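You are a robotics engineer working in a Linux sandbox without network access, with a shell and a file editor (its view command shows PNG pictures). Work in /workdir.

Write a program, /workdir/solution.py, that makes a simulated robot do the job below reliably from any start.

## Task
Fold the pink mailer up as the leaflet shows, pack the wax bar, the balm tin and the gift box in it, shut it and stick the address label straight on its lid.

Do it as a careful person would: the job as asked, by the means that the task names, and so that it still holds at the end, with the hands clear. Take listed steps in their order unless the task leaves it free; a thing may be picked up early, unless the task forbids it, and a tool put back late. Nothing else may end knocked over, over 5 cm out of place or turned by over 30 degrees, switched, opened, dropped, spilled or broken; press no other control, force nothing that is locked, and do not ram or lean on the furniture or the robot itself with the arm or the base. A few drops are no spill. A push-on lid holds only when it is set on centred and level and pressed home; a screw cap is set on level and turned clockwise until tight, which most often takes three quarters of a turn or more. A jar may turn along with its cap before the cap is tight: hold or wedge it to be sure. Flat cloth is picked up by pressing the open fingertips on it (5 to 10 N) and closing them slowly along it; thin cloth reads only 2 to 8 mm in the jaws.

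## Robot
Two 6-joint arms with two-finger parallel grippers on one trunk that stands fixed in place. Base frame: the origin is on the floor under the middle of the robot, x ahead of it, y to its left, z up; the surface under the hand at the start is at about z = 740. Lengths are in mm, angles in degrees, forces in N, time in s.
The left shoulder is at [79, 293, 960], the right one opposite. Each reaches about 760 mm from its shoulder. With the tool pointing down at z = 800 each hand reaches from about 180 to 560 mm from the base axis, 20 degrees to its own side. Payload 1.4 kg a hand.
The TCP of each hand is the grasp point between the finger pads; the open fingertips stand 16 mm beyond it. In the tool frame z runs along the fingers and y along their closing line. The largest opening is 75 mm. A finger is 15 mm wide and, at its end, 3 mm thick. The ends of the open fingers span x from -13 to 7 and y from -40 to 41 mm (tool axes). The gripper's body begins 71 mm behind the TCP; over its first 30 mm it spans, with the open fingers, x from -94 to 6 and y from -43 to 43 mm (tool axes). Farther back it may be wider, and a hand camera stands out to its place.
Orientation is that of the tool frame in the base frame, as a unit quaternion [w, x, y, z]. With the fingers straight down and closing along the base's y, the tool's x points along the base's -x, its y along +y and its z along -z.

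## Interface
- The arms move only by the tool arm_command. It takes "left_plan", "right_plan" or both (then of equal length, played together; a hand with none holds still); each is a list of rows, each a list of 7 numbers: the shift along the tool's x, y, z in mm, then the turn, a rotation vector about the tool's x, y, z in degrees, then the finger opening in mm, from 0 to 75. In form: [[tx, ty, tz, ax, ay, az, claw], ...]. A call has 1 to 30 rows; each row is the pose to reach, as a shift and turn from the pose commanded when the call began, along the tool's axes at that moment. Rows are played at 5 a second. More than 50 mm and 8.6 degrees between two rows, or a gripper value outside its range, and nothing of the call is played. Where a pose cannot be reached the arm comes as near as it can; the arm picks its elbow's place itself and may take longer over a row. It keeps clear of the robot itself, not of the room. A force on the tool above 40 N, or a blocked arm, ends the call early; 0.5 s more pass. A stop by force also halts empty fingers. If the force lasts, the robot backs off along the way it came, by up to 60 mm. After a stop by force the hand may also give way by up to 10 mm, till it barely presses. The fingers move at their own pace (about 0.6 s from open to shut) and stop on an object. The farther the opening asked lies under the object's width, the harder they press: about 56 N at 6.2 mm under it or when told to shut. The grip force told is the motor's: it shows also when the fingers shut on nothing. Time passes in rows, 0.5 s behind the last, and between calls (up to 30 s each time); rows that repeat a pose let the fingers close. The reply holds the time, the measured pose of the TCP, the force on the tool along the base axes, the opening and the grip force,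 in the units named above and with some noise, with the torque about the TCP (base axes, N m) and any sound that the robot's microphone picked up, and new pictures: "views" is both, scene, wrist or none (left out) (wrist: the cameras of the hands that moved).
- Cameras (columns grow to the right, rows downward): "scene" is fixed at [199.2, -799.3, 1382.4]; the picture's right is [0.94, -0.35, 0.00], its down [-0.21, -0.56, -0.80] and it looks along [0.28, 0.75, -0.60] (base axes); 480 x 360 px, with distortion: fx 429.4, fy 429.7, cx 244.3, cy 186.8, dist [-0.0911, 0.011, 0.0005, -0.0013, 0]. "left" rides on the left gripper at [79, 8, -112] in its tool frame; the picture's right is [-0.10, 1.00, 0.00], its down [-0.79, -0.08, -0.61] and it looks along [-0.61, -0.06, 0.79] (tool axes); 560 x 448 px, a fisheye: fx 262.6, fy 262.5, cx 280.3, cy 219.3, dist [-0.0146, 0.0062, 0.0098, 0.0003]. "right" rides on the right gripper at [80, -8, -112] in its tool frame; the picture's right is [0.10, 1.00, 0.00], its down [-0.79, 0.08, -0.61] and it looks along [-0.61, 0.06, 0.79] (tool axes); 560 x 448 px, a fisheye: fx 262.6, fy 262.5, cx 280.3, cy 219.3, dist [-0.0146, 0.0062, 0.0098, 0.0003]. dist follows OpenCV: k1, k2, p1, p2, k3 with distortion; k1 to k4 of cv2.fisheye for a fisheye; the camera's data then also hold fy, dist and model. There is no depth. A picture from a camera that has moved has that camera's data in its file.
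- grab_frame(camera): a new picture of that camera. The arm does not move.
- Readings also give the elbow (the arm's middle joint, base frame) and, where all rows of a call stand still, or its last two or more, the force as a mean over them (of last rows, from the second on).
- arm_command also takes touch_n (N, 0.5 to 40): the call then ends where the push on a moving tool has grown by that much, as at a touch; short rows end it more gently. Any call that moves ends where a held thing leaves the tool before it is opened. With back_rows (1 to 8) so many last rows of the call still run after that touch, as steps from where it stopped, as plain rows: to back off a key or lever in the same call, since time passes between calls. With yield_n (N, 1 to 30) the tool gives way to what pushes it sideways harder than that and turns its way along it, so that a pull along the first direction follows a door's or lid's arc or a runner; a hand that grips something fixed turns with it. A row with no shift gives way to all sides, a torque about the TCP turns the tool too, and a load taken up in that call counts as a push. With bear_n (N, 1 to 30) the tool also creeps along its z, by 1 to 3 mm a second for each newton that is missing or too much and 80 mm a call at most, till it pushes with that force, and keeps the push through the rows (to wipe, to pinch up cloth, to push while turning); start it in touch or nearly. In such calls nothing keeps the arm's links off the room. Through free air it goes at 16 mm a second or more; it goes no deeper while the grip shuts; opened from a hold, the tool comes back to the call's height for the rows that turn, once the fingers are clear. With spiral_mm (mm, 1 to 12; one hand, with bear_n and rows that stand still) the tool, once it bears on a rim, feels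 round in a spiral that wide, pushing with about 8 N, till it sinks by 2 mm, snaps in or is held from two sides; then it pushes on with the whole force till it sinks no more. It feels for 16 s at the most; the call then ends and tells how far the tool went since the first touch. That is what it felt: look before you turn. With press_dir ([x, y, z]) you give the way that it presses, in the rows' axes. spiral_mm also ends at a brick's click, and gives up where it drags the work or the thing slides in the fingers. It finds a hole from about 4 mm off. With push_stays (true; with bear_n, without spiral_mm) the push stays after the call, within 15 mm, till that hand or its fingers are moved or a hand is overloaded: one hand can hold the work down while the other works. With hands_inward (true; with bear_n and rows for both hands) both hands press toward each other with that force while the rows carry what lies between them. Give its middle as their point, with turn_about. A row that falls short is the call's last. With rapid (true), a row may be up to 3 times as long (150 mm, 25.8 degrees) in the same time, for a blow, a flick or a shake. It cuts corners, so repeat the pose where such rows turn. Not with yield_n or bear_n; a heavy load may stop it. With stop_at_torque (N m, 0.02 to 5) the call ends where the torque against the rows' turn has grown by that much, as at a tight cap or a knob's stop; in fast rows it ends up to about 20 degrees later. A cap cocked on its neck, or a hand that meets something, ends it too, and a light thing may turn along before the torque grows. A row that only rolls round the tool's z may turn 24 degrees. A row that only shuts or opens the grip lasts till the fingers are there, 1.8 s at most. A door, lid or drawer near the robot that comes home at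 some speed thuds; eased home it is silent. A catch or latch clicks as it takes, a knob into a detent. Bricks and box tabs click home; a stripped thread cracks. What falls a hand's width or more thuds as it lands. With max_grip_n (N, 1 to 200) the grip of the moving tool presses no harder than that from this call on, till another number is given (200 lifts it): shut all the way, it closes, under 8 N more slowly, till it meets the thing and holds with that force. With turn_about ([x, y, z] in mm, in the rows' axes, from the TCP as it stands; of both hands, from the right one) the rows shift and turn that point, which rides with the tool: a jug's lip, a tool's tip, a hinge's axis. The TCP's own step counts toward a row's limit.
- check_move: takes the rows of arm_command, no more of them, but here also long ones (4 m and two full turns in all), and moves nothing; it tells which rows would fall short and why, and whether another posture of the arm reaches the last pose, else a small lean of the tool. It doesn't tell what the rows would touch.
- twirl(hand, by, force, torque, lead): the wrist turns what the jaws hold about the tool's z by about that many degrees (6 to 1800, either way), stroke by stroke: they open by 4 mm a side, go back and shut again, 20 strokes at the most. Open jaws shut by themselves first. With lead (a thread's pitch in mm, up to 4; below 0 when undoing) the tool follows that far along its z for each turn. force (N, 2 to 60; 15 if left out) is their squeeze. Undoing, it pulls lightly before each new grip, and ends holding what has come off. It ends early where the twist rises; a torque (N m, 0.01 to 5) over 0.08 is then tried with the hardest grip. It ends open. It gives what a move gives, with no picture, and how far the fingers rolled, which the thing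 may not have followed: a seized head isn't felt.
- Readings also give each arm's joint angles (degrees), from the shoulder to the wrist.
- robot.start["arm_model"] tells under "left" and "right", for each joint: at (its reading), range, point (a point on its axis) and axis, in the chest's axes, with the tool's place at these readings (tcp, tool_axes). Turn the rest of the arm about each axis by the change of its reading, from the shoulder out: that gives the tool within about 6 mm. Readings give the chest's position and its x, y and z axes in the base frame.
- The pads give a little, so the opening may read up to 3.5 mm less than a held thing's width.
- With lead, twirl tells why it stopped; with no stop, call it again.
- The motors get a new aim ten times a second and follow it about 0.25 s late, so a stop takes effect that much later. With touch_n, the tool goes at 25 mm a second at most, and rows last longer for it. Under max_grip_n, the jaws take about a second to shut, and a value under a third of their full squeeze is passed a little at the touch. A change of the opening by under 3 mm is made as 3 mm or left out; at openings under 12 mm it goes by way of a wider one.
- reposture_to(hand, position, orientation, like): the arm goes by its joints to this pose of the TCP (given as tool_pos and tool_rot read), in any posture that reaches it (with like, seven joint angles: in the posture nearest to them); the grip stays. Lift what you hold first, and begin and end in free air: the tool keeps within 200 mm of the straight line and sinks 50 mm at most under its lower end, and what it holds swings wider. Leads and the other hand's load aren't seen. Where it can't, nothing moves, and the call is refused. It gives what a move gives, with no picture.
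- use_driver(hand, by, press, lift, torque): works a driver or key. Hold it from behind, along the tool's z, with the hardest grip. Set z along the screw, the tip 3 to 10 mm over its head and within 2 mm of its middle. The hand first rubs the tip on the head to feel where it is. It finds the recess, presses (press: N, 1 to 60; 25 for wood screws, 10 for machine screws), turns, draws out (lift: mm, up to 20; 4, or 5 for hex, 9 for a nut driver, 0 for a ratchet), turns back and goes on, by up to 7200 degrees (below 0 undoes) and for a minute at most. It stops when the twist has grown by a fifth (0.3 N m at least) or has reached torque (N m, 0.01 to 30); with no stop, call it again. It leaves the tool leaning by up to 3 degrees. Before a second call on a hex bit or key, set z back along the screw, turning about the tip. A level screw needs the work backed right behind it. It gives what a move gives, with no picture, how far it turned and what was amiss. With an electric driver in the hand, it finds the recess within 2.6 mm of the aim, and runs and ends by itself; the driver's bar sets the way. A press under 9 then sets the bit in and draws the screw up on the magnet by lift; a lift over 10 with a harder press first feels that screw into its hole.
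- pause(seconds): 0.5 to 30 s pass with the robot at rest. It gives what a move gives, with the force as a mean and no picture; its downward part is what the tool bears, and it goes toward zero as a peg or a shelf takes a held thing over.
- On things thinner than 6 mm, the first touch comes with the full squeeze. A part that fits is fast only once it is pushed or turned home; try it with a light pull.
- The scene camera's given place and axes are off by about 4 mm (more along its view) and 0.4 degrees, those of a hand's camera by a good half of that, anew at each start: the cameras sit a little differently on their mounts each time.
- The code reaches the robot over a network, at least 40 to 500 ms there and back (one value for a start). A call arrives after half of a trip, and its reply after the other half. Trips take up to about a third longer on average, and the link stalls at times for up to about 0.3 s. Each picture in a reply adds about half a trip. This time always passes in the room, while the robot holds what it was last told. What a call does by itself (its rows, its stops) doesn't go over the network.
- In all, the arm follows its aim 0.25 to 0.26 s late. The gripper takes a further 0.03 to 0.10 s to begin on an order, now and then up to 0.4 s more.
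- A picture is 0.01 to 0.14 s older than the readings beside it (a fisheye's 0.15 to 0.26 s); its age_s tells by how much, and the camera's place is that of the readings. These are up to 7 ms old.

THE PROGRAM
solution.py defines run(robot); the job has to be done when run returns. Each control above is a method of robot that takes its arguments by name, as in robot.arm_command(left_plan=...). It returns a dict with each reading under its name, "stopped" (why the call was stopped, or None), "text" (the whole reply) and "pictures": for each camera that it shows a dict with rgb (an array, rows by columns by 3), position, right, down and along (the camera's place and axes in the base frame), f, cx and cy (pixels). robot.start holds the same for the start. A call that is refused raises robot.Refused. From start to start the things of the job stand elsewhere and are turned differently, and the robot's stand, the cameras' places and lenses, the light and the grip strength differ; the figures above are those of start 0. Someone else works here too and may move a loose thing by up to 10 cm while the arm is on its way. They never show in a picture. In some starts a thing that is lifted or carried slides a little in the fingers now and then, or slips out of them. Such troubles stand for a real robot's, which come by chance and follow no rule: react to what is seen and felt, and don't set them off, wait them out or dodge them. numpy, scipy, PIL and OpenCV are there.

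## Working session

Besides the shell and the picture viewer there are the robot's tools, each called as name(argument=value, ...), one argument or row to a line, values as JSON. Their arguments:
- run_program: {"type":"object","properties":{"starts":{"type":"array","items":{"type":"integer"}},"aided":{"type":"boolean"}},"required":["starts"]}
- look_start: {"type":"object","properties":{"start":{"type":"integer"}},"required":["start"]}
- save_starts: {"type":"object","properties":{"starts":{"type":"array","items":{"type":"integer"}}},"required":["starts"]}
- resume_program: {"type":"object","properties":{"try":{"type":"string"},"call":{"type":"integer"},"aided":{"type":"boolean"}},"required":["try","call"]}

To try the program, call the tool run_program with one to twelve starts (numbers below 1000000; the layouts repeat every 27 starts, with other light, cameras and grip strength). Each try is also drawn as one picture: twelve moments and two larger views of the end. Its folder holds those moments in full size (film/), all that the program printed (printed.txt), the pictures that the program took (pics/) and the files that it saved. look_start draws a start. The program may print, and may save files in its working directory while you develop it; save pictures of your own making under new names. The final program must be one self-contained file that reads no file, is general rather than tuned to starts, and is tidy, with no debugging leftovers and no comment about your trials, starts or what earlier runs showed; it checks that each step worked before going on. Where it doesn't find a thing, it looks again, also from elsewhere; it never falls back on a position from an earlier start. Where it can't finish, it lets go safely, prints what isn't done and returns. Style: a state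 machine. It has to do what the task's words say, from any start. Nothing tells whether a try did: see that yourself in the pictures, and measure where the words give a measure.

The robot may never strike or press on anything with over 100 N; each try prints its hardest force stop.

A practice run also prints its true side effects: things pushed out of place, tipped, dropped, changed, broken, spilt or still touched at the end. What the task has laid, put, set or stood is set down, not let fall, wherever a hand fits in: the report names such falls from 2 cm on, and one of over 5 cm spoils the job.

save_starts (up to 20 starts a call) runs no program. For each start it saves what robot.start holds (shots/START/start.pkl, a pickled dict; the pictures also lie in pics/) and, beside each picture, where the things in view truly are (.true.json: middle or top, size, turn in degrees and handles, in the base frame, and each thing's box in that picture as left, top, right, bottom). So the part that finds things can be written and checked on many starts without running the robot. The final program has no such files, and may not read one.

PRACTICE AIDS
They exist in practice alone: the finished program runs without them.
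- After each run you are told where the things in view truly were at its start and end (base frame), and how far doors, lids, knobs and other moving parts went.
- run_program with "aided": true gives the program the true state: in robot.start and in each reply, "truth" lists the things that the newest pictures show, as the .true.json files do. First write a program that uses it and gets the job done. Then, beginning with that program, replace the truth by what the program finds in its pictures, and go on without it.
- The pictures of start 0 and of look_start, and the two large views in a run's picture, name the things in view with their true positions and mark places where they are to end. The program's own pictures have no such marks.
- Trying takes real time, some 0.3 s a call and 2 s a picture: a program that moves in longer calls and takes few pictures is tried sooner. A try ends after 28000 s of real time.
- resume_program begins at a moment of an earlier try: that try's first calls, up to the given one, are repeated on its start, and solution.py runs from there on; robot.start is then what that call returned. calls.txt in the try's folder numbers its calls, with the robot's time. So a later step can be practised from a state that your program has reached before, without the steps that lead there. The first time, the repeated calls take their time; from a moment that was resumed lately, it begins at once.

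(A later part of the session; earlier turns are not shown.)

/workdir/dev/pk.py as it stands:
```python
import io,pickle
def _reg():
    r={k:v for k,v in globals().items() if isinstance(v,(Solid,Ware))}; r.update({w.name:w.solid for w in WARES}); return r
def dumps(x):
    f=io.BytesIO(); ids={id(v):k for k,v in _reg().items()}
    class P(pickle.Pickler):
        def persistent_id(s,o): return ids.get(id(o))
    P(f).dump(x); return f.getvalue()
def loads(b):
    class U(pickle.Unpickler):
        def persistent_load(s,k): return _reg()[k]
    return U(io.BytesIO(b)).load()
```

```bash
cd /workdir && ls src dev exp && wc src/*.py && cat dev/build.py && grep -n "log(\|\.note(\|\.tracked(\|\.located(\|\.reached(\|DRY\|traceback" src/*.py
```

```text
dev:
L.sh
S.sh
build.py
cam0.py
d.sh
dd.sh
devlib.py
dry.py
ed.py
flat0.py
kin0.py
last.sh
layouts.pkl
layouts.py
lib.py
lib0.py
mock.py
mont.py
pk.py
plot.py
t1.py
t10.py
t11.py
t12.py
t13.py
t14.py
t15.py
t16.py
t17.py
t18.py
t19.py
t2.py
t20.py
t21.py
t22.py
t23.py
t3.py
t30.py
t31.py
t32.py
t4.py
t40.py
t41.py
t42.py
t43.py
t5.py
t50.py
t51.py
t52.py
t53.py
t54.py
t55.py
t56.py
t57.py
t58.py
t59.py
t6.py
t60.py
t61.py
t62.py
t63.py
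t64.py
t65.py
t66.py
t7.py
t70.py
t71.py
t72.py
t73.py
t74.py
t75.py
t76.py
t77.py
t8.py
t80.py
t81.py
t82.py
t83.py
t84.py
t85.py
t86.py
t87.py
t88.py
t89.py
t9.py
t90.py
t91.py
t92.py
t93.py
t94.py
t95.py
t96.py
t97.py
t98.py
tr.py
tw.py
zoom.py

exp:
base.py
d1.py
dryfull.py
e1.py
e10.py
e11.py
e12.py
e13.py
e14.py
e15.py
e16.py
e17.py
e18.py
e2.py
e3.py
e4.py
e5.py
e6.py
e7.py
e8.py
e9.py
from.py
full.py
scoop.py
x.py

src:
10_geom.py
15_view.py
20_arm.py
30_mailer.py
35_room.py
37_track.py
38_wares.py
40_motion.py
45_plan.py
50_job.py
60_fold.py
70_pack.py
80_close.py
85_label.py
90_states.py
   100    307   2323 src/10_geom.py
   131    914   6686 src/15_view.py
   209   1448  11117 src/20_arm.py
   191   1135   8678 src/30_mailer.py
    92    552   4492 src/35_room.py
   186   1151  10112 src/37_track.py
   137    979   7419 src/38_wares.py
   207   1193  10835 src/40_motion.py
    72    442   3603 src/45_plan.py
   147    929   7877 src/50_job.py
   400   2579  21029 src/60_fold.py
   104    557   5309 src/70_pack.py
   188   1288  10607 src/80_close.py
   107    676   5614 src/85_label.py
   407   1579  17181 src/90_states.py
  2678  15729 132882 total
#!/usr/bin/env python3
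# build.py experiment.py [run mark]
import sys,glob,base64,zlib,pickle,io
src=''.join(open(f).read() for f in sorted(glob.glob('/workdir/src/*.py')))
res=None
if len(sys.argv)>2:
    if sys.argv[3].isdigit():
        sys.path.insert(0,'/workdir/dev'); import lib
        p=[p for p in pickle.load(open(glob.glob(f'/workdir/runs/{sys.argv[2]}*/pics.pkl')[0],'rb')) if p['n']==int(sys.argv[3])][0]
        b=lib.dumps((p['n'],lib.loads(p['state']),p['truth'],p['ang']))
    else: b=open(min(glob.glob(f'/workdir/runs/{sys.argv[2]}*/state_{sys.argv[3]}.pkl'),key=len),'rb').read()
    res=base64.b64encode(zlib.compress(b)).decode(); U=type('U',(pickle.Unpickler,),dict(persistent_load=lambda s,k:k)); print('resume at call',U(io.BytesIO(b)).load()[0])
open('/workdir/solution.py','w').write(src+''.join(open('/workdir/'+f).read() for f in ('dev/pk.py','dev/devlib.py','exp/base.py'))+f'RESUME={res!r}\n'+open(sys.argv[1]).read())
compile(open('/workdir/solution.py').read(),'solution.py','exec')
src/37_track.py:50:        self.shade = np.log(view.light + 15)
src/38_wares.py:98:        red, _, blue = np.moveaxis(np.log(view.rgb + 10), -1, 0)
src/40_motion.py:198:            self.note(('steer', *[arm.push.round(1).tolist() for arm in ways]))
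src/50_job.py:38:            log('blank', self.box[:3, 3], heading(self.box), share)
src/50_job.py:63:        log('calibrated', len(fits), misfit, self.box[:3, 3], heading(self.box), difference(*places))
src/50_job.py:84:        self.tracked(fit)
src/50_job.py:119:            self.located(ware, at, match, share)
src/50_job.py:135:        self.located(None, at, 0, share)
src/60_fold.py:116:        self.note('dragged')
src/60_fold.py:159:        self.note('over')
src/60_fold.py:172:        if toe()[1] < -8 and not DRY:
src/60_fold.py:179:        self.note(('toe', round(float(flap.table), 1), *toe().round(1).tolist()))
src/60_fold.py:183:        self.note('under')
src/60_fold.py:194:            self.note(('front', angle, round(effort, 1)))
src/60_fold.py:197:        self.note('peak')
src/60_fold.py:224:        self.note('swept')
src/60_fold.py:261:        self.note('gripped')
src/60_fold.py:272:        self.note(('heaved', round(self.angles[wall])))
src/60_fold.py:281:        self.note('carried')
src/60_fold.py:291:        self.note('shut')
src/60_fold.py:294:        self.note('firm')
src/60_fold.py:298:        arm.holding = part if least <= arm.width <= most or DRY else None
src/60_fold.py:341:        self.note('upright')
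src/60_fold.py:343:        self.note('rolled')
src/60_fold.py:361:            self.note('squared')
src/60_fold.py:369:        if not 6 < arm.width < 30 and not DRY:
src/60_fold.py:373:        self.note('pinched')
src/60_fold.py:374:        self.clicks += 2 * DRY
src/60_fold.py:387:            self.note(load)
src/70_pack.py:16:        self.note('bent')
src/70_pack.py:20:        self.note('leaning')
src/70_pack.py:46:        self.note('gripped')
src/70_pack.py:59:        self.located(ware, at, difference(arm.tool @ held, at), share)
src/70_pack.py:81:            self.note('lowered')
src/70_pack.py:88:        self.note('down')
src/80_close.py:37:        self.note('turned')
src/80_close.py:41:        self.note('tuck')
src/80_close.py:59:        self.note('astride')
src/80_close.py:64:            self.note('turned')
src/80_close.py:88:        self.note('squeezed')
src/80_close.py:155:            self.note('lower')
src/80_close.py:171:        self.note('home')
src/80_close.py:178:        self.note('shut')
src/85_label.py:48:        self.note('under')
src/85_label.py:50:        self.note('gripped')
src/85_label.py:69:        self.located(None, at, difference(expected, at), share)
src/85_label.py:75:        self.note('laid')
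src/85_label.py:81:        self.note('out')
src/85_label.py:104:            self.located(None, at, difference(place, at), share)
src/90_states.py:27:                self.reached(state)
src/90_states.py:29:                log(*traceback.format_exc().splitlines()[-6:] * (not isinstance(trouble, Trouble)))
src/90_states.py:104:        log('   place', np.r_[places[best, :2, 3], heading(places[best]), present, ease[best]].round())
src/90_states.py:158:        log('stand', stand[:2, 3], heading(stand), clarity)
src/90_states.py:267:            if not self.clicks and not DRY:
```

```bash
cd /workdir && cat exp/base.py exp/full.py && cat src/50_job.py
```

```text
class Job(Aided,Machine):
    TRIES=4
    def reached(j,state):
        j.state=state and state.__name__; mark(j,str(j.state)+(str(len(j.packed)) if j.state=='packing' else ''))
    def tracked(j,fit):
        r=j.robot; seen={}; fresh=set(); an=dict(fit.angles); e=''
        for p in r.pics[-len(fit.sights):]:
            seen.update({k:t for n,t in p['truth'].items() for k in [NAMES.get(n[12:])] if k in p['fresh']}); fresh|=set(p['fresh'])
        an.update({k:r.ang[k] for k in fresh})
        if len(seen)>2:
            B=true_box(seen,an)
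            if not hasattr(j,'gauge'): j.gauge=j.box@inverse(B)
            e=difference(j.gauge@B,fit.box)[[0,1,5]]
        last=_LAST.setdefault('fit',{})
        ks=[k for k in PANELS if k in an and (abs(fit.angles.get(k,0)-an[k])>4 and k not in j.locked or abs(fit.angles.get(k,0)-last.get(k,0))>4)]; last.update({k:fit.angles.get(k,0) for k in ks})
        log(f'[{r.n}] seen',I([*fit.box[:2,3],heading(fit.box)]),e,f'sh{fit.share():.2f}',' '.join(f'{short(k)}={fit.angles.get(k,0):.0f}'+(f'/{an[k]:.0f}' if k in fresh else '') for k in ks))
    def located(j,w,at,m,share):
        t=j.robot.truth.get(w.name if w else 'address label'); e=''
        if t and hasattr(j,'gauge'): e=np.r_[apply(at,(0,0,w.size[2]/2 if w else 0))-apply(j.gauge,t['centre']),wrap(heading(at)-heading(j.gauge)-t['yaw'],90)*(not(w and w.round))],t['tilt']
        log('    at',w.name[:4] if w else 'label',I(apply(inverse(j.box),at[:3,3])),m,share,*e)
def print(*a,p=print): log('!!',*a)
def experiment(j):
    if getattr(j,'state',None):
        first=getattr(j,j.state); j.__class__=type('J',(Job,),dict(finding_the_mailer=lambda s:first))
    j.work()


# ---------------------------------------------------------------- finding things

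CALIBRATION_POSES = [       # place over the blank, yaw, pitch and lean, for the left hand
    (-40, 130, 130, -30, 0, 0), (-80, 20, 110, 15, 20, -20), (-30, -20, 70, -45, 5, 10),
    (60, 30, 120, -110, 25, 20), (130, 90, 80, -130, 0, 25), (40, 60, 60, -60, 35, -5),
    (-100, 60, 70, -20, -10, -10), (10, 150, 70, -85, 15, 0)]


class Finder(Careful):

    def __init__(self, robot):
        super().__init__(robot)
        self.locked = set()     # the folds that can no longer move
        self.wares = {}         # the wares' poses
        self.packed = set()
        self.label = None       # the label's pose on the feeder
        self.table_edge = None  # the table reaches at least this near
        self.attempt = 0        # how often the present step has failed

    def hand(self, *where, **how):
        """A hand's pose, given in the mailer's frame."""
        return self.box @ hand_pose(*where, **how)

    def lookout(self, arm):
        """A hand's pose for overlooking the mailer; it is higher while the tuck flap stands out at the top."""
        high = self.angles.get("tuck", 0) > 30 and self.angles["lid"] < 60
        middle = on_table(*self.box[:2, 3], np.clip(heading(self.box), -20, 20))
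        return self.reachable(arm, middle @ hand_pose((-25, arm.side * 150, 175 + 50 * high), -arm.side * 65, 45))

    def find_mailer(self):
        for x, y, yaw in ((310, 170, -35), (420, 260, -10), (330, 300, 25)):
            for arm in sorted(self.arms, key=lambda arm: arm.side * arm.reading[1, 3]):
                self.reposture(arm, self.reachable(arm, hand_pose((x, arm.side * y, 950), arm.side * yaw, 5)))
            scene = View(self.robot.grab_frame(camera="scene")["pictures"]["scene"])
            self.box, share = find_blank([scene, *map(self.look, self.arms)])
            log('blank', self.box[:3, 3], heading(self.box), share)
            if share > 0.5:
                return
        raise Trouble("the flat mailer is not to be seen")

    def calibrate(self):
        """Learn where the hands truly are, from how their cameras see the blank."""
        views = {arm: [] for arm in self.arms}
        for arm, other in (self.arms, self.arms[::-1]):
            inward = max(arm.side * self.box[1, 3] - 50, 0)
            for i, (x, y, z, yaw, pitch, lean) in enumerate(CALIBRATION_POSES):
                tool = hand_pose(self.box[:3, 3] + (x, arm.side * (y - inward), z), arm.side * yaw, pitch, arm.side * lean)
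                aside = hand_pose((330, other.side * 400, 930), other.side * 10, 10)
                self.swing({arm: self.reachable(arm, tool), other: aside}, {arm: 0 if i % 3 == 2 else 75})
                views[arm].append(self.look(arm))
            self.move(arm, shift(z=70) @ arm.goal)
        self.swing({arm: self.lookout(arm) for arm in self.arms})
        mounts, fits = {}, []
        for arm, seen in views.items():
            seen.append(self.look(arm))
            fits += [(view, *fit) for view in seen if (fit := camera_over_blank(view, self.box))]
            arm.mount = arm.mount @ nudge(np.mean([difference(arm.mount, view.told_mount) for view in seen], 0))
            mounts[arm] = mount_from_fingers(arm, seen)
        self.box, misfit = calibrate_arms(self.arms, fits, mounts, self.box)
        places = [Tracker([self.sight(arm)], self.box, {}, PANELS).fit(()).box for arm in self.arms]
        log('calibrated', len(fits), misfit, self.box[:3, 3], heading(self.box), difference(*places))
        if len(fits) < 14 or misfit > 1.8 + 0.4 * self.attempt or np.abs(difference(*places)).max() > 8:
            for arm in self.arms:
                arm.errors = Arm.ERROR_MEAN
            raise Trouble("the pictures of the blank do not agree")

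    def sight(self, viewer):
        """A new picture from a hand's camera, with all that may hide something in it."""
        solids = [at for arm in self.arms for name, at in arm_solids(arm, arm.tool, arm.width).items()
                  if name not in arm.held and (arm is not viewer or name not in ("camera", "wrist", "wrist motor"))]
        return Sight(self.look(viewer), solids)

    def track(self, unsure=()):
        """See where the mailer stands and how it is folded; the unsure folds may be at any angle."""
        sights = [self.sight(arm) for arm in self.arms if np.linalg.norm((arm.tool - self.box)[:2, 3]) < 260]
        if not sights:
            raise Trouble("the mailer is out of sight")
        for sight in sights:
            sight.disregard([(CONTENTS, self.box)] * bool(self.packed)
                            + [(solid, arm.tool @ at) for arm in self.arms for solid, at in arm.held.values()])
        fit = Tracker(sights, self.box, self.angles, self.locked).fit(unsure)
        self.tracked(fit)
        if fit.share() < 0.75 - 0.08 * self.attempt:
            raise Trouble("the mailer does not look as it should")
        self.box, self.angles, self.touched = fit.box, fit.angles, set()

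    def inspect(self, *arms, unsure=()):
        """Take free hands to where they overlook the mailer, and see how it stands."""
        for _ in range(2):
            before = self.box
            for arm in arms:
                if np.abs(difference(arm.goal, self.lookout(arm))).max() > 15:
                    self.reach(arm, self.lookout(arm), 75)
            self.track(unsure)
            if np.abs(difference(before, self.box)).max() < 25:
                return

    def survey(self, arm, *places):
        """Sights of the table round the places, one after the other."""
        for x, y in places:
            tool = hand_pose((np.clip(x - 40, 280, 480), np.clip(y, -480, 480), TABLE_Z + 190), 0, 10)
            with suppress(NoRoom):
                self.reach(arm, self.reachable(arm, tool), 75)
                yield self.sight(arm)

    def beside_mailer(self, side):
        return [self.box[:2, 3] + (x, side * y) for x, y in ((70, 340), (-50, 300), (160, 380), (40, 470), (-60, 170), (120, 190))]

    def locate(self, sights, ware):
        """Note where a ware lies, if the sights show it."""
        for colour in (ware.colour, partial(ware.colour, tint=26)):
            at, match = find_ware(sights, ware, colour)
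            if match < 0.56:
                continue
            at, share = fit_outline(sights, colour, ware.coloured, at @ shift(z=-ware.size[2]),
                                    (20, 20, 0.5, 0, 0, 0 if ware.round else 15))
            self.located(ware, at, match, share)
            if share > 0.55:
                self.wares[ware], self.things[ware.name] = at, (ware.solid, at)
                return True
        return False

    def find_wares(self, wares, *likely):
        for sight in self.survey(self.left, *likely, *self.beside_mailer(1)):
            wares = [ware for ware in wares if not self.locate([sight], ware)]
            if not wares:
                return
        raise Trouble(f"the {wares[0].name} is not to be seen")

    def locate_label(self, sight, near):
        """Note where the label lies on the feeder, if the sight shows it near a pose."""
        at, share = fit_outline([sight], paper, LABEL_CORNERS, near, (20, 20, 0.5, 0, 0, 15))
        self.located(None, at, 0, share)
        if share > 0.4:
            self.label = on_table(*at[:2, 3], heading(at), FEEDER_Z)
            self.things.update(feeder=(FEEDER, self.label), label=(LABEL, self.label))
        return share > 0.4

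    def find_label(self):
        likely = [] if self.label is None else [self.label[:2, 3] + (40, 0)]
        for sight in self.survey(self.right, *likely, *self.beside_mailer(-1)):
            near, match = find_feeder([sight])
            if match > 1.15 and self.locate_label(sight, near):
                return
        raise Trouble("the label is not to be seen on its feeder")
```

```bash
cd /workdir && cat src/10_geom.py | head -30 && cat src/90_states.py
```

```text
import itertools
import re
from collections import Counter
from contextlib import suppress
from functools import partial

import cv2
import numpy as np
from scipy.ndimage import map_coordinates
from scipy.optimize import least_squares
from scipy.spatial import ConvexHull, cKDTree
from scipy.spatial.transform import Rotation

# ---------------------------------------------------------------- geometry
# Lengths are in mm and angles in degrees; a pose is a 4 x 4 matrix.

X, Y, Z = np.eye(3)
TABLE_Z = 740.0


def unit(v):
    v = np.asarray(v, float)
    return v / (np.linalg.norm(v, axis=-1, keepdims=True) + 1e-12)


def sin(a):
    return np.sin(np.radians(a))


def cos(a):


# ---------------------------------------------------------------- the states

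ROOM_TO_ROLL = block((-70, 70), (-245, 245), (50, 110))
ROOM_TO_SHUT = block((-70, 100), (-200, 200), (50, 110))
ROOM_TO_PICK = block((-60, 60), (-52, 52), (70, 250))


class Machine(Labeller):
    """Each state does one step of the job, checks it, and gives the next state.

    A state that raises Trouble is entered again after the hands have made room and looked anew.
    """

    TRIES = 5

    def work(self):
        state, failures = self.finding_the_mailer, Counter()
        while state:
            if state not in (self.making_room, self.giving_up):
                self.step = state
            stage = self.step, len(self.packed)
            self.attempt = failures[stage]
            try:
                state = state()
                self.reached(state)
            except Exception as trouble:        # also a refused call, or a fit that fails
                log(*traceback.format_exc().splitlines()[-6:] * (not isinstance(trouble, Trouble)))
                if isinstance(trouble, Slipped):
                    self.left.held, self.right.held = {}, {}
                print(f"Trouble while {self.step.__name__.replace('_', ' ')}: {trouble}.")
                failures[stage] += 1
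                state = self.making_room if failures[stage] < self.TRIES else self.giving_up

    def back_off(self, arm):
        """Ease off, open the fingers and draw a hand out of the mailer."""
        arm.holding = None
        if apply(arm.tool, TIP)[2] < TABLE_Z + 165 or arm.width < 70:
            self.let_go(arm, np.clip(arm.width + 12, 36, 75))
            self.move(arm, self.reachable(arm, shift(z=40) @ arm.goal))

    def making_room(self):
        idle = [arm for arm in self.arms if not (arm.holding and arm.width > 0.8) and not arm.held]
        for arm in idle:
            self.back_off(arm)
        if self.step != self.finding_the_mailer:
            self.inspect(*idle, unsure=self.touched)
        return self.step

    def giving_up(self):
        print(f"Not done: {self.step.__name__.replace('_', ' ')}, and the steps after it.")
        for arm in self.arms:
            with suppress(Exception):
                for _, held in arm.held.values():
                    self.move(arm, shift(z=TRAY_Z - (arm.tool @ held)[2, 3]) @ arm.goal, stride=6)
            with suppress(Exception):
                self.back_off(arm)
        return None

    def expect(self, name, least, most=180):
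        if not least <= self.angles.get(name, 0) <= most:
            raise Trouble(f"the {name} stands at {self.angles.get(name, 0):.0f} degrees")

    def lacks(self, name, least):
        return self.angles.get(name, 0) < least

    def best_place(self, works=(), room=None, wares=(), yaws=(0,), nearest=0):
        """The handiest place at which the mailer, a room round it and the hands at their stops keep clear of things.

        It leaves room to pack the wares. Also tells whether the present place will do as well.
        """
        boards = mailer_solids(self.box, self.angles)
        taken = {**self.things, **{ware: (ROOM_TO_PICK, pose(self.wares[ware][:3, 3])) for ware in wares}}
        works = [*works, *[(self.left, Stop(self.over_place(ware, inverse(ware.hold), rise, 8), 56))
                           for ware in wares for rise in (0, 90)]]

        def leeway(change, least):
            if change is not changes[0]:
                moved = {name: (solid, change @ at) for name, (solid, at) in boards.items()}
                least = 2 * gap(moved, taken, least / 2 + 1)[0] - 2
                if least < -4 and gap(moved, self.things, 0)[0] < -1:
                    return -60
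                if room:
                    least = 2 * gap({"room": (room, change @ self.box)}, self.things, least / 2 + 1)[0] - 2
            for arm, stop in works:
                if least > -20:
                    hand = arm_solids(arm, change @ stop.tool, stop.opening)
                    least = gap(hand, self.things, gap(hand, PLATFORM, least + 5)[0] - 5)[0]
            return least

        places = np.array([self.box] + [on_table(x, y, yaw) for x in range(350, 471, 10) if x >= nearest
                                        for y in range(-170, 120, 8) for yaw in yaws])
        changes = list(places @ inverse(self.box))
        ease = np.min([[18] * len(places)] + [arm.margin(changes @ stop.tool) + 4 for arm, stop in works], 0) * 1.0
        x, y = places[:, :2, 3].T
        costs = 2 * np.abs(x - 420) + np.abs(y + 10) + 6 * np.abs([heading(place) for place in places])
        best = None
        for i in np.argsort((costs - 30 * ease)[1:]) + 1:
            if best is None or costs[i] - 30 * ease[i] < costs[best] - 30 * ease[best]:
                ease[i] = leeway(changes[i], ease[i])
                best = min(i, best or i, key=lambda k: costs[k] - 30 * ease[k])
        present = leeway(changes[0], ease[0])
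        log('   place', np.r_[places[best, :2, 3], heading(places[best]), present, ease[best]].round())
        return places[best], present > min(ease[best], 14) - 4 and x[0] >= nearest - 5

    def place_for(self, arm, flap, **limits):
        rows = [flap.landing, flap.lifting[1], *flap.rows[:4]]
        return self.best_place([(arm, self.under(flap, *row)) for row in rows], **limits)

    def centre_mailer(self, room, wares=()):
        """Carry the mailer, which the hands hold, to its best place."""
        target, _ = self.best_place(room=room, wares=wares)
        if np.abs(difference(self.box, target) * (1, 1, 0, 0, 0, 4)).max() > 12:
            self.carry(target)

    def shift_mailer(self):
        """Move the open mailer by a side wall, if it is in the way or out of place."""
        self.inspect(*self.arms)
        target, _ = self.best_place(room=ROOM_TO_SHUT, wares=[ware for ware in set(WARES) - self.packed if not self.in_mailer(ware)])
        if np.abs(difference(self.box, target) * (1, 0.7, 0, 0, 0, 3.5)).max() > 14:
            self.take_wall(self.right)
            self.carry(target)
            self.let_go(self.right)
            self.inspect(*self.arms)

    def make_way(self, arm, flap):
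        """Bring the blank to where a hand can raise a flap, and pin it with the other hand."""
        other = self.other(arm)
        if arm.holding:
            self.let_go(arm)
            self.inspect(*self.arms)
        target, will_do = self.place_for(arm, flap, yaws=(0, arm.side * 8, arm.side * 16))
        if not will_do:
            if other.holding:
                self.let_go(other)
            self.slide(self.right, target)
            self.inspect(*self.arms)
        self.keep_pinned(other)

    def keep_pinned(self, arm, places=(35, 20)):
        if not arm.holding:
            self.pin(arm, places)
            self.inspect(self.other(arm))

    def ensure(self, arm, name, least, fold):
        """Make a fold unless it is there, and check it."""
        if self.lacks(name, least):
            fold(arm)
            self.inspect(arm, unsure=[name])
        self.expect(name, least)

    def finding_the_mailer(self):
        self.find_mailer()
        self.calibrate()
        self.table_edge = self.box[0, 3] - 142
        stand, clarity = find_stand([self.sight(arm) for arm in self.arms], self.box)
        log('stand', stand[:2, 3], heading(stand), clarity)
        if clarity > 0.25:
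            self.things["leaflet"] = STAND, stand
        return self.finding_the_other_things

    def finding_the_other_things(self):
        self.find_wares(WARES)
        x, y = self.wares[GIFT][:2, 3] - self.wares[TIN][:2, 3]
        self.things["tray"] = TRAY, on_table(*self.wares[WAX][:2, 3], atan2(y, x))
        self.find_label()
        return self.placing_the_blank

    def placing_the_blank(self):
        """The finger needs some table in front of the blank, so this comes no nearer than it was laid."""
        self.inspect(*self.arms)
        for _ in range(4):
            target, will_do = self.place_for(self.right, front_wall(self.right), nearest=min(self.table_edge + 140, 470))
            if will_do and abs(heading(self.box)) < 12:
                return self.raising_the_front_wall
            self.drag(target)
            self.inspect(*self.arms)
        raise Trouble("the blank does not come along")

    def raising_the_front_wall(self):
        if self.attempt and self.left.holding and self.lacks("front", 5):
            self.let_go(self.left)
            return self.placing_the_blank
        self.keep_pinned(self.left, ((22, 35, 10)[self.attempt % 3], 35))
        self.ensure(self.right, "front", 60, self.raise_front)
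        self.let_go(self.left)
        self.inspect(self.left)
        return self.folding_the_right_ears

    def fold_ears(self, arm):
        self.make_way(arm, back_ear(arm))
        self.ensure(arm, arm.name + " front ear", 58, self.fold_front_ear)
        self.ensure(arm, arm.name + " back ear", 58, self.fold_flat_ear)

    def folding_the_right_ears(self):
        self.fold_ears(self.right)
        return self.folding_the_left_ears

    def folding_the_left_ears(self):
        self.fold_ears(self.left)
        return self.raising_the_left_side

    def fold_side(self, arm):
        if self.lacks(arm.name + " outer", 22):
            self.make_way(arm, side_wall(arm))
        self.ensure(arm, arm.name + " outer", 22, self.raise_side)

    def raising_the_left_side(self):
        self.fold_side(self.left)
        return self.raising_the_right_side

    def raising_the_right_side(self):
        self.fold_side(self.right)
        self.let_go(self.left)
        self.inspect(self.left)
        return self.raising_the_back_wall

    def raising_the_back_wall(self):
        """The hands take turns at the back ears; each turns the wall as far as its wrist goes."""
        arm = self.left if self.right.holding else self.right
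        other = self.other(arm)
        if not arm.holding:
            self.take_ear(arm, "back")
        if other.holding:
            self.centre_mailer(ROOM_TO_ROLL)
            self.let_go(other)
            self.inspect(other)
        angle = self.heave(arm, "back", 88, 7)
        self.inspect(other, unsure=["back"])
        self.expect("back", angle - 15)
        if angle < 20:
            raise Trouble("the back wall does not come up")
        return self.standing_the_walls_upright if arm is self.left and angle > 86 else self.raising_the_back_wall

    def standing_the_walls_upright(self):
        """The side walls fit only while the front and back walls lean out a little."""
        if not self.left.holding:
            return self.raising_the_back_wall
        if not 84 < self.angles["front"] < 89:
            self.take_ear(self.right, "front")
            self.heave(self.right, "front", *((89, 3) if self.lacks("front", 86) else (87, 0)))
            self.let_go(self.right)
            self.inspect(self.right, unsure=["front"])
            self.expect("front", 81, 93)
        self.hold_ears(self.right)
        self.let_go(self.left)
        self.inspect(self.left, unsure=["front", "back", "left outer"])
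        return self.leaning_the_lid_back

    def leaning_the_lid_back(self):
        if not self.right.holding:
            return self.raising_the_back_wall
        if not self.lacks("lid", -12):
            self.lean_lid(self.left)
            self.inspect(self.left, unsure=["lid"])
        self.expect("lid", -45, -12)
        return self.rolling_the_left_wall

    def finish_wall(self, arm):
        """Roll a side wall in and press it till both its tabs click."""
        if arm.name + " inner" not in self.locked:
            if self.clicks < 2:
                self.roll_side(arm)
                self.square_wall(arm)
                self.press_tabs(arm)
            if not self.clicks and not DRY:
                raise Trouble("the tabs do not click home")
            self.lock(*finished_wall(arm))
            self.clicks = 0
        if not arm.holding:
            self.keep_wall(arm)

    def rolling_the_left_wall(self):
        if not self.right.holding and "left inner" not in self.locked:
            return self.raising_the_back_wall
        self.finish_wall(self.left)
        if self.right.holding:
            self.let_go(self.right)
        self.inspect(self.right, unsure=["right outer"])
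        return self.rolling_the_right_wall

    def rolling_the_right_wall(self):
        if not self.left.holding:
            self.keep_wall(self.left)
            self.inspect(self.right)
        self.finish_wall(self.right)
        self.lock("front", "back")
        self.centre_mailer(ROOM_TO_SHUT, WARES)
        for arm, rise in ((self.right, 100), (self.left, 70)):
            if arm.holding:
                self.let_go(arm, rise=rise)
        return self.packing

    def packing(self):
        if self.attempt and not self.left.held:
            self.shift_mailer()
            self.count_contents(self.left)
        ware = next((ware for ware in WARES if ware not in self.packed), None)
        if ware is None:
            return self.folding_the_wings
        if not self.left.held:
            self.find_wares([ware], self.wares[ware][:2, 3])
            self.pick(self.left, ware)
        self.inspect(self.right)
        self.put(self.left, ware)
        self.count_contents(self.left)
        if ware not in self.packed:
            raise Trouble(f"the {ware.name} does not lie in its place")
        return self.packing

    def folding_the_wings(self):
        for arm in self.arms:
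            if arm.holding:
                self.let_go(arm)
        self.shift_mailer()
        if any(self.lacks(wing, 50) for wing in WINGS):
            self.turn_wings()
            self.inspect(*self.arms, unsure=["lid", *WINGS])
        for wing in WINGS:
            self.expect(wing, 50)
        return self.squaring_the_wings

    def squaring_the_wings(self):
        """Creased far enough, the wings spring back to stand square, and then fit between the side walls."""
        peaks = dict.fromkeys(self.arms, 150 + 3 * min(self.attempt, 2))
        for least in (86, 85, 84):
            self.squeeze_wings(peaks)
            self.inspect(*self.arms, unsure=["lid", *WINGS])
            if not any(self.lacks(wing, least) for wing in WINGS):
                return self.creasing_the_tuck_flap
            peaks = {arm: peak + 3 * self.lacks(arm.name + " wing", least) for arm, peak in peaks.items()}
        raise Trouble("the wings do not stay square")

    def steady_mailer(self):
        if not self.left.holding:
            self.take_wall(self.left)
            self.inspect(self.right)

    def creasing_the_tuck_flap(self):
        self.steady_mailer()
        if self.lacks("tuck", 50):
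            self.crease_tuck(self.right)
            self.inspect(self.right, unsure=["lid", "tuck"])
        self.expect("tuck", 50)
        return self.tucking_the_flap_in

    def tucking_the_flap_in(self):
        if self.left.holding:
            self.let_go(self.left)
        self.inspect(*self.arms, unsure=["lid", "tuck"])
        self.lock(*WINGS)
        if self.lacks("lid", 66):
            self.pinch_ridge(self.right)
            self.lower_ridge(self.right)
            self.push_home(self.right)
            self.inspect(*self.arms, unsure=["lid", "tuck"])
        self.expect("lid", 66)
        return self.pressing_the_lid_shut

    def pressing_the_lid_shut(self):
        if self.lacks("lid", 66):
            return self.tucking_the_flap_in
        self.ensure(self.right, "lid", 86, self.press_lid)
        return self.taking_the_label

    def taking_the_label(self):
        self.find_label()
        turned = heading(self.box) > 12
        try:
            self.take_label(self.right, -5 if turned else 6)
        except NoRoom:
            if turned:
                raise
            return self.turning_the_mailer
        return self.sticking_the_label_on

    def turning_the_mailer(self):
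        """The wrist cannot turn the label far to the right, so the mailer is turned to meet it."""
        self.turn_mailer(20 - heading(self.box))
        self.inspect(*self.arms)
        if heading(self.box) <= 12:
            raise Trouble("the mailer does not turn")
        return self.pressing_the_lid_shut

    def sticking_the_label_on(self):
        if not self.right.held:
            return self.taking_the_label if self.label_on_lid() is None else self.smoothing_the_label
        self.lay_label(self.right)
        return self.smoothing_the_label

    def smoothing_the_label(self):
        if self.attempt and self.label_on_lid() is None:
            return self.taking_the_label
        self.smooth_label(self.left)
        self.inspect(self.right, self.left)
        offset = self.label_on_lid()
        if offset is None:
            raise Trouble("the label is not on the lid")
        if abs(offset[5]) > 8:
            print(f"Not done: the label sticks {abs(offset[5]):.0f} degrees askew.")
        return self.checking_the_lid

    def checking_the_lid(self):
        self.inspect(*self.arms, unsure=["lid"])
        self.ensure(self.right, "lid", 85, self.press_lid)
        return None
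```

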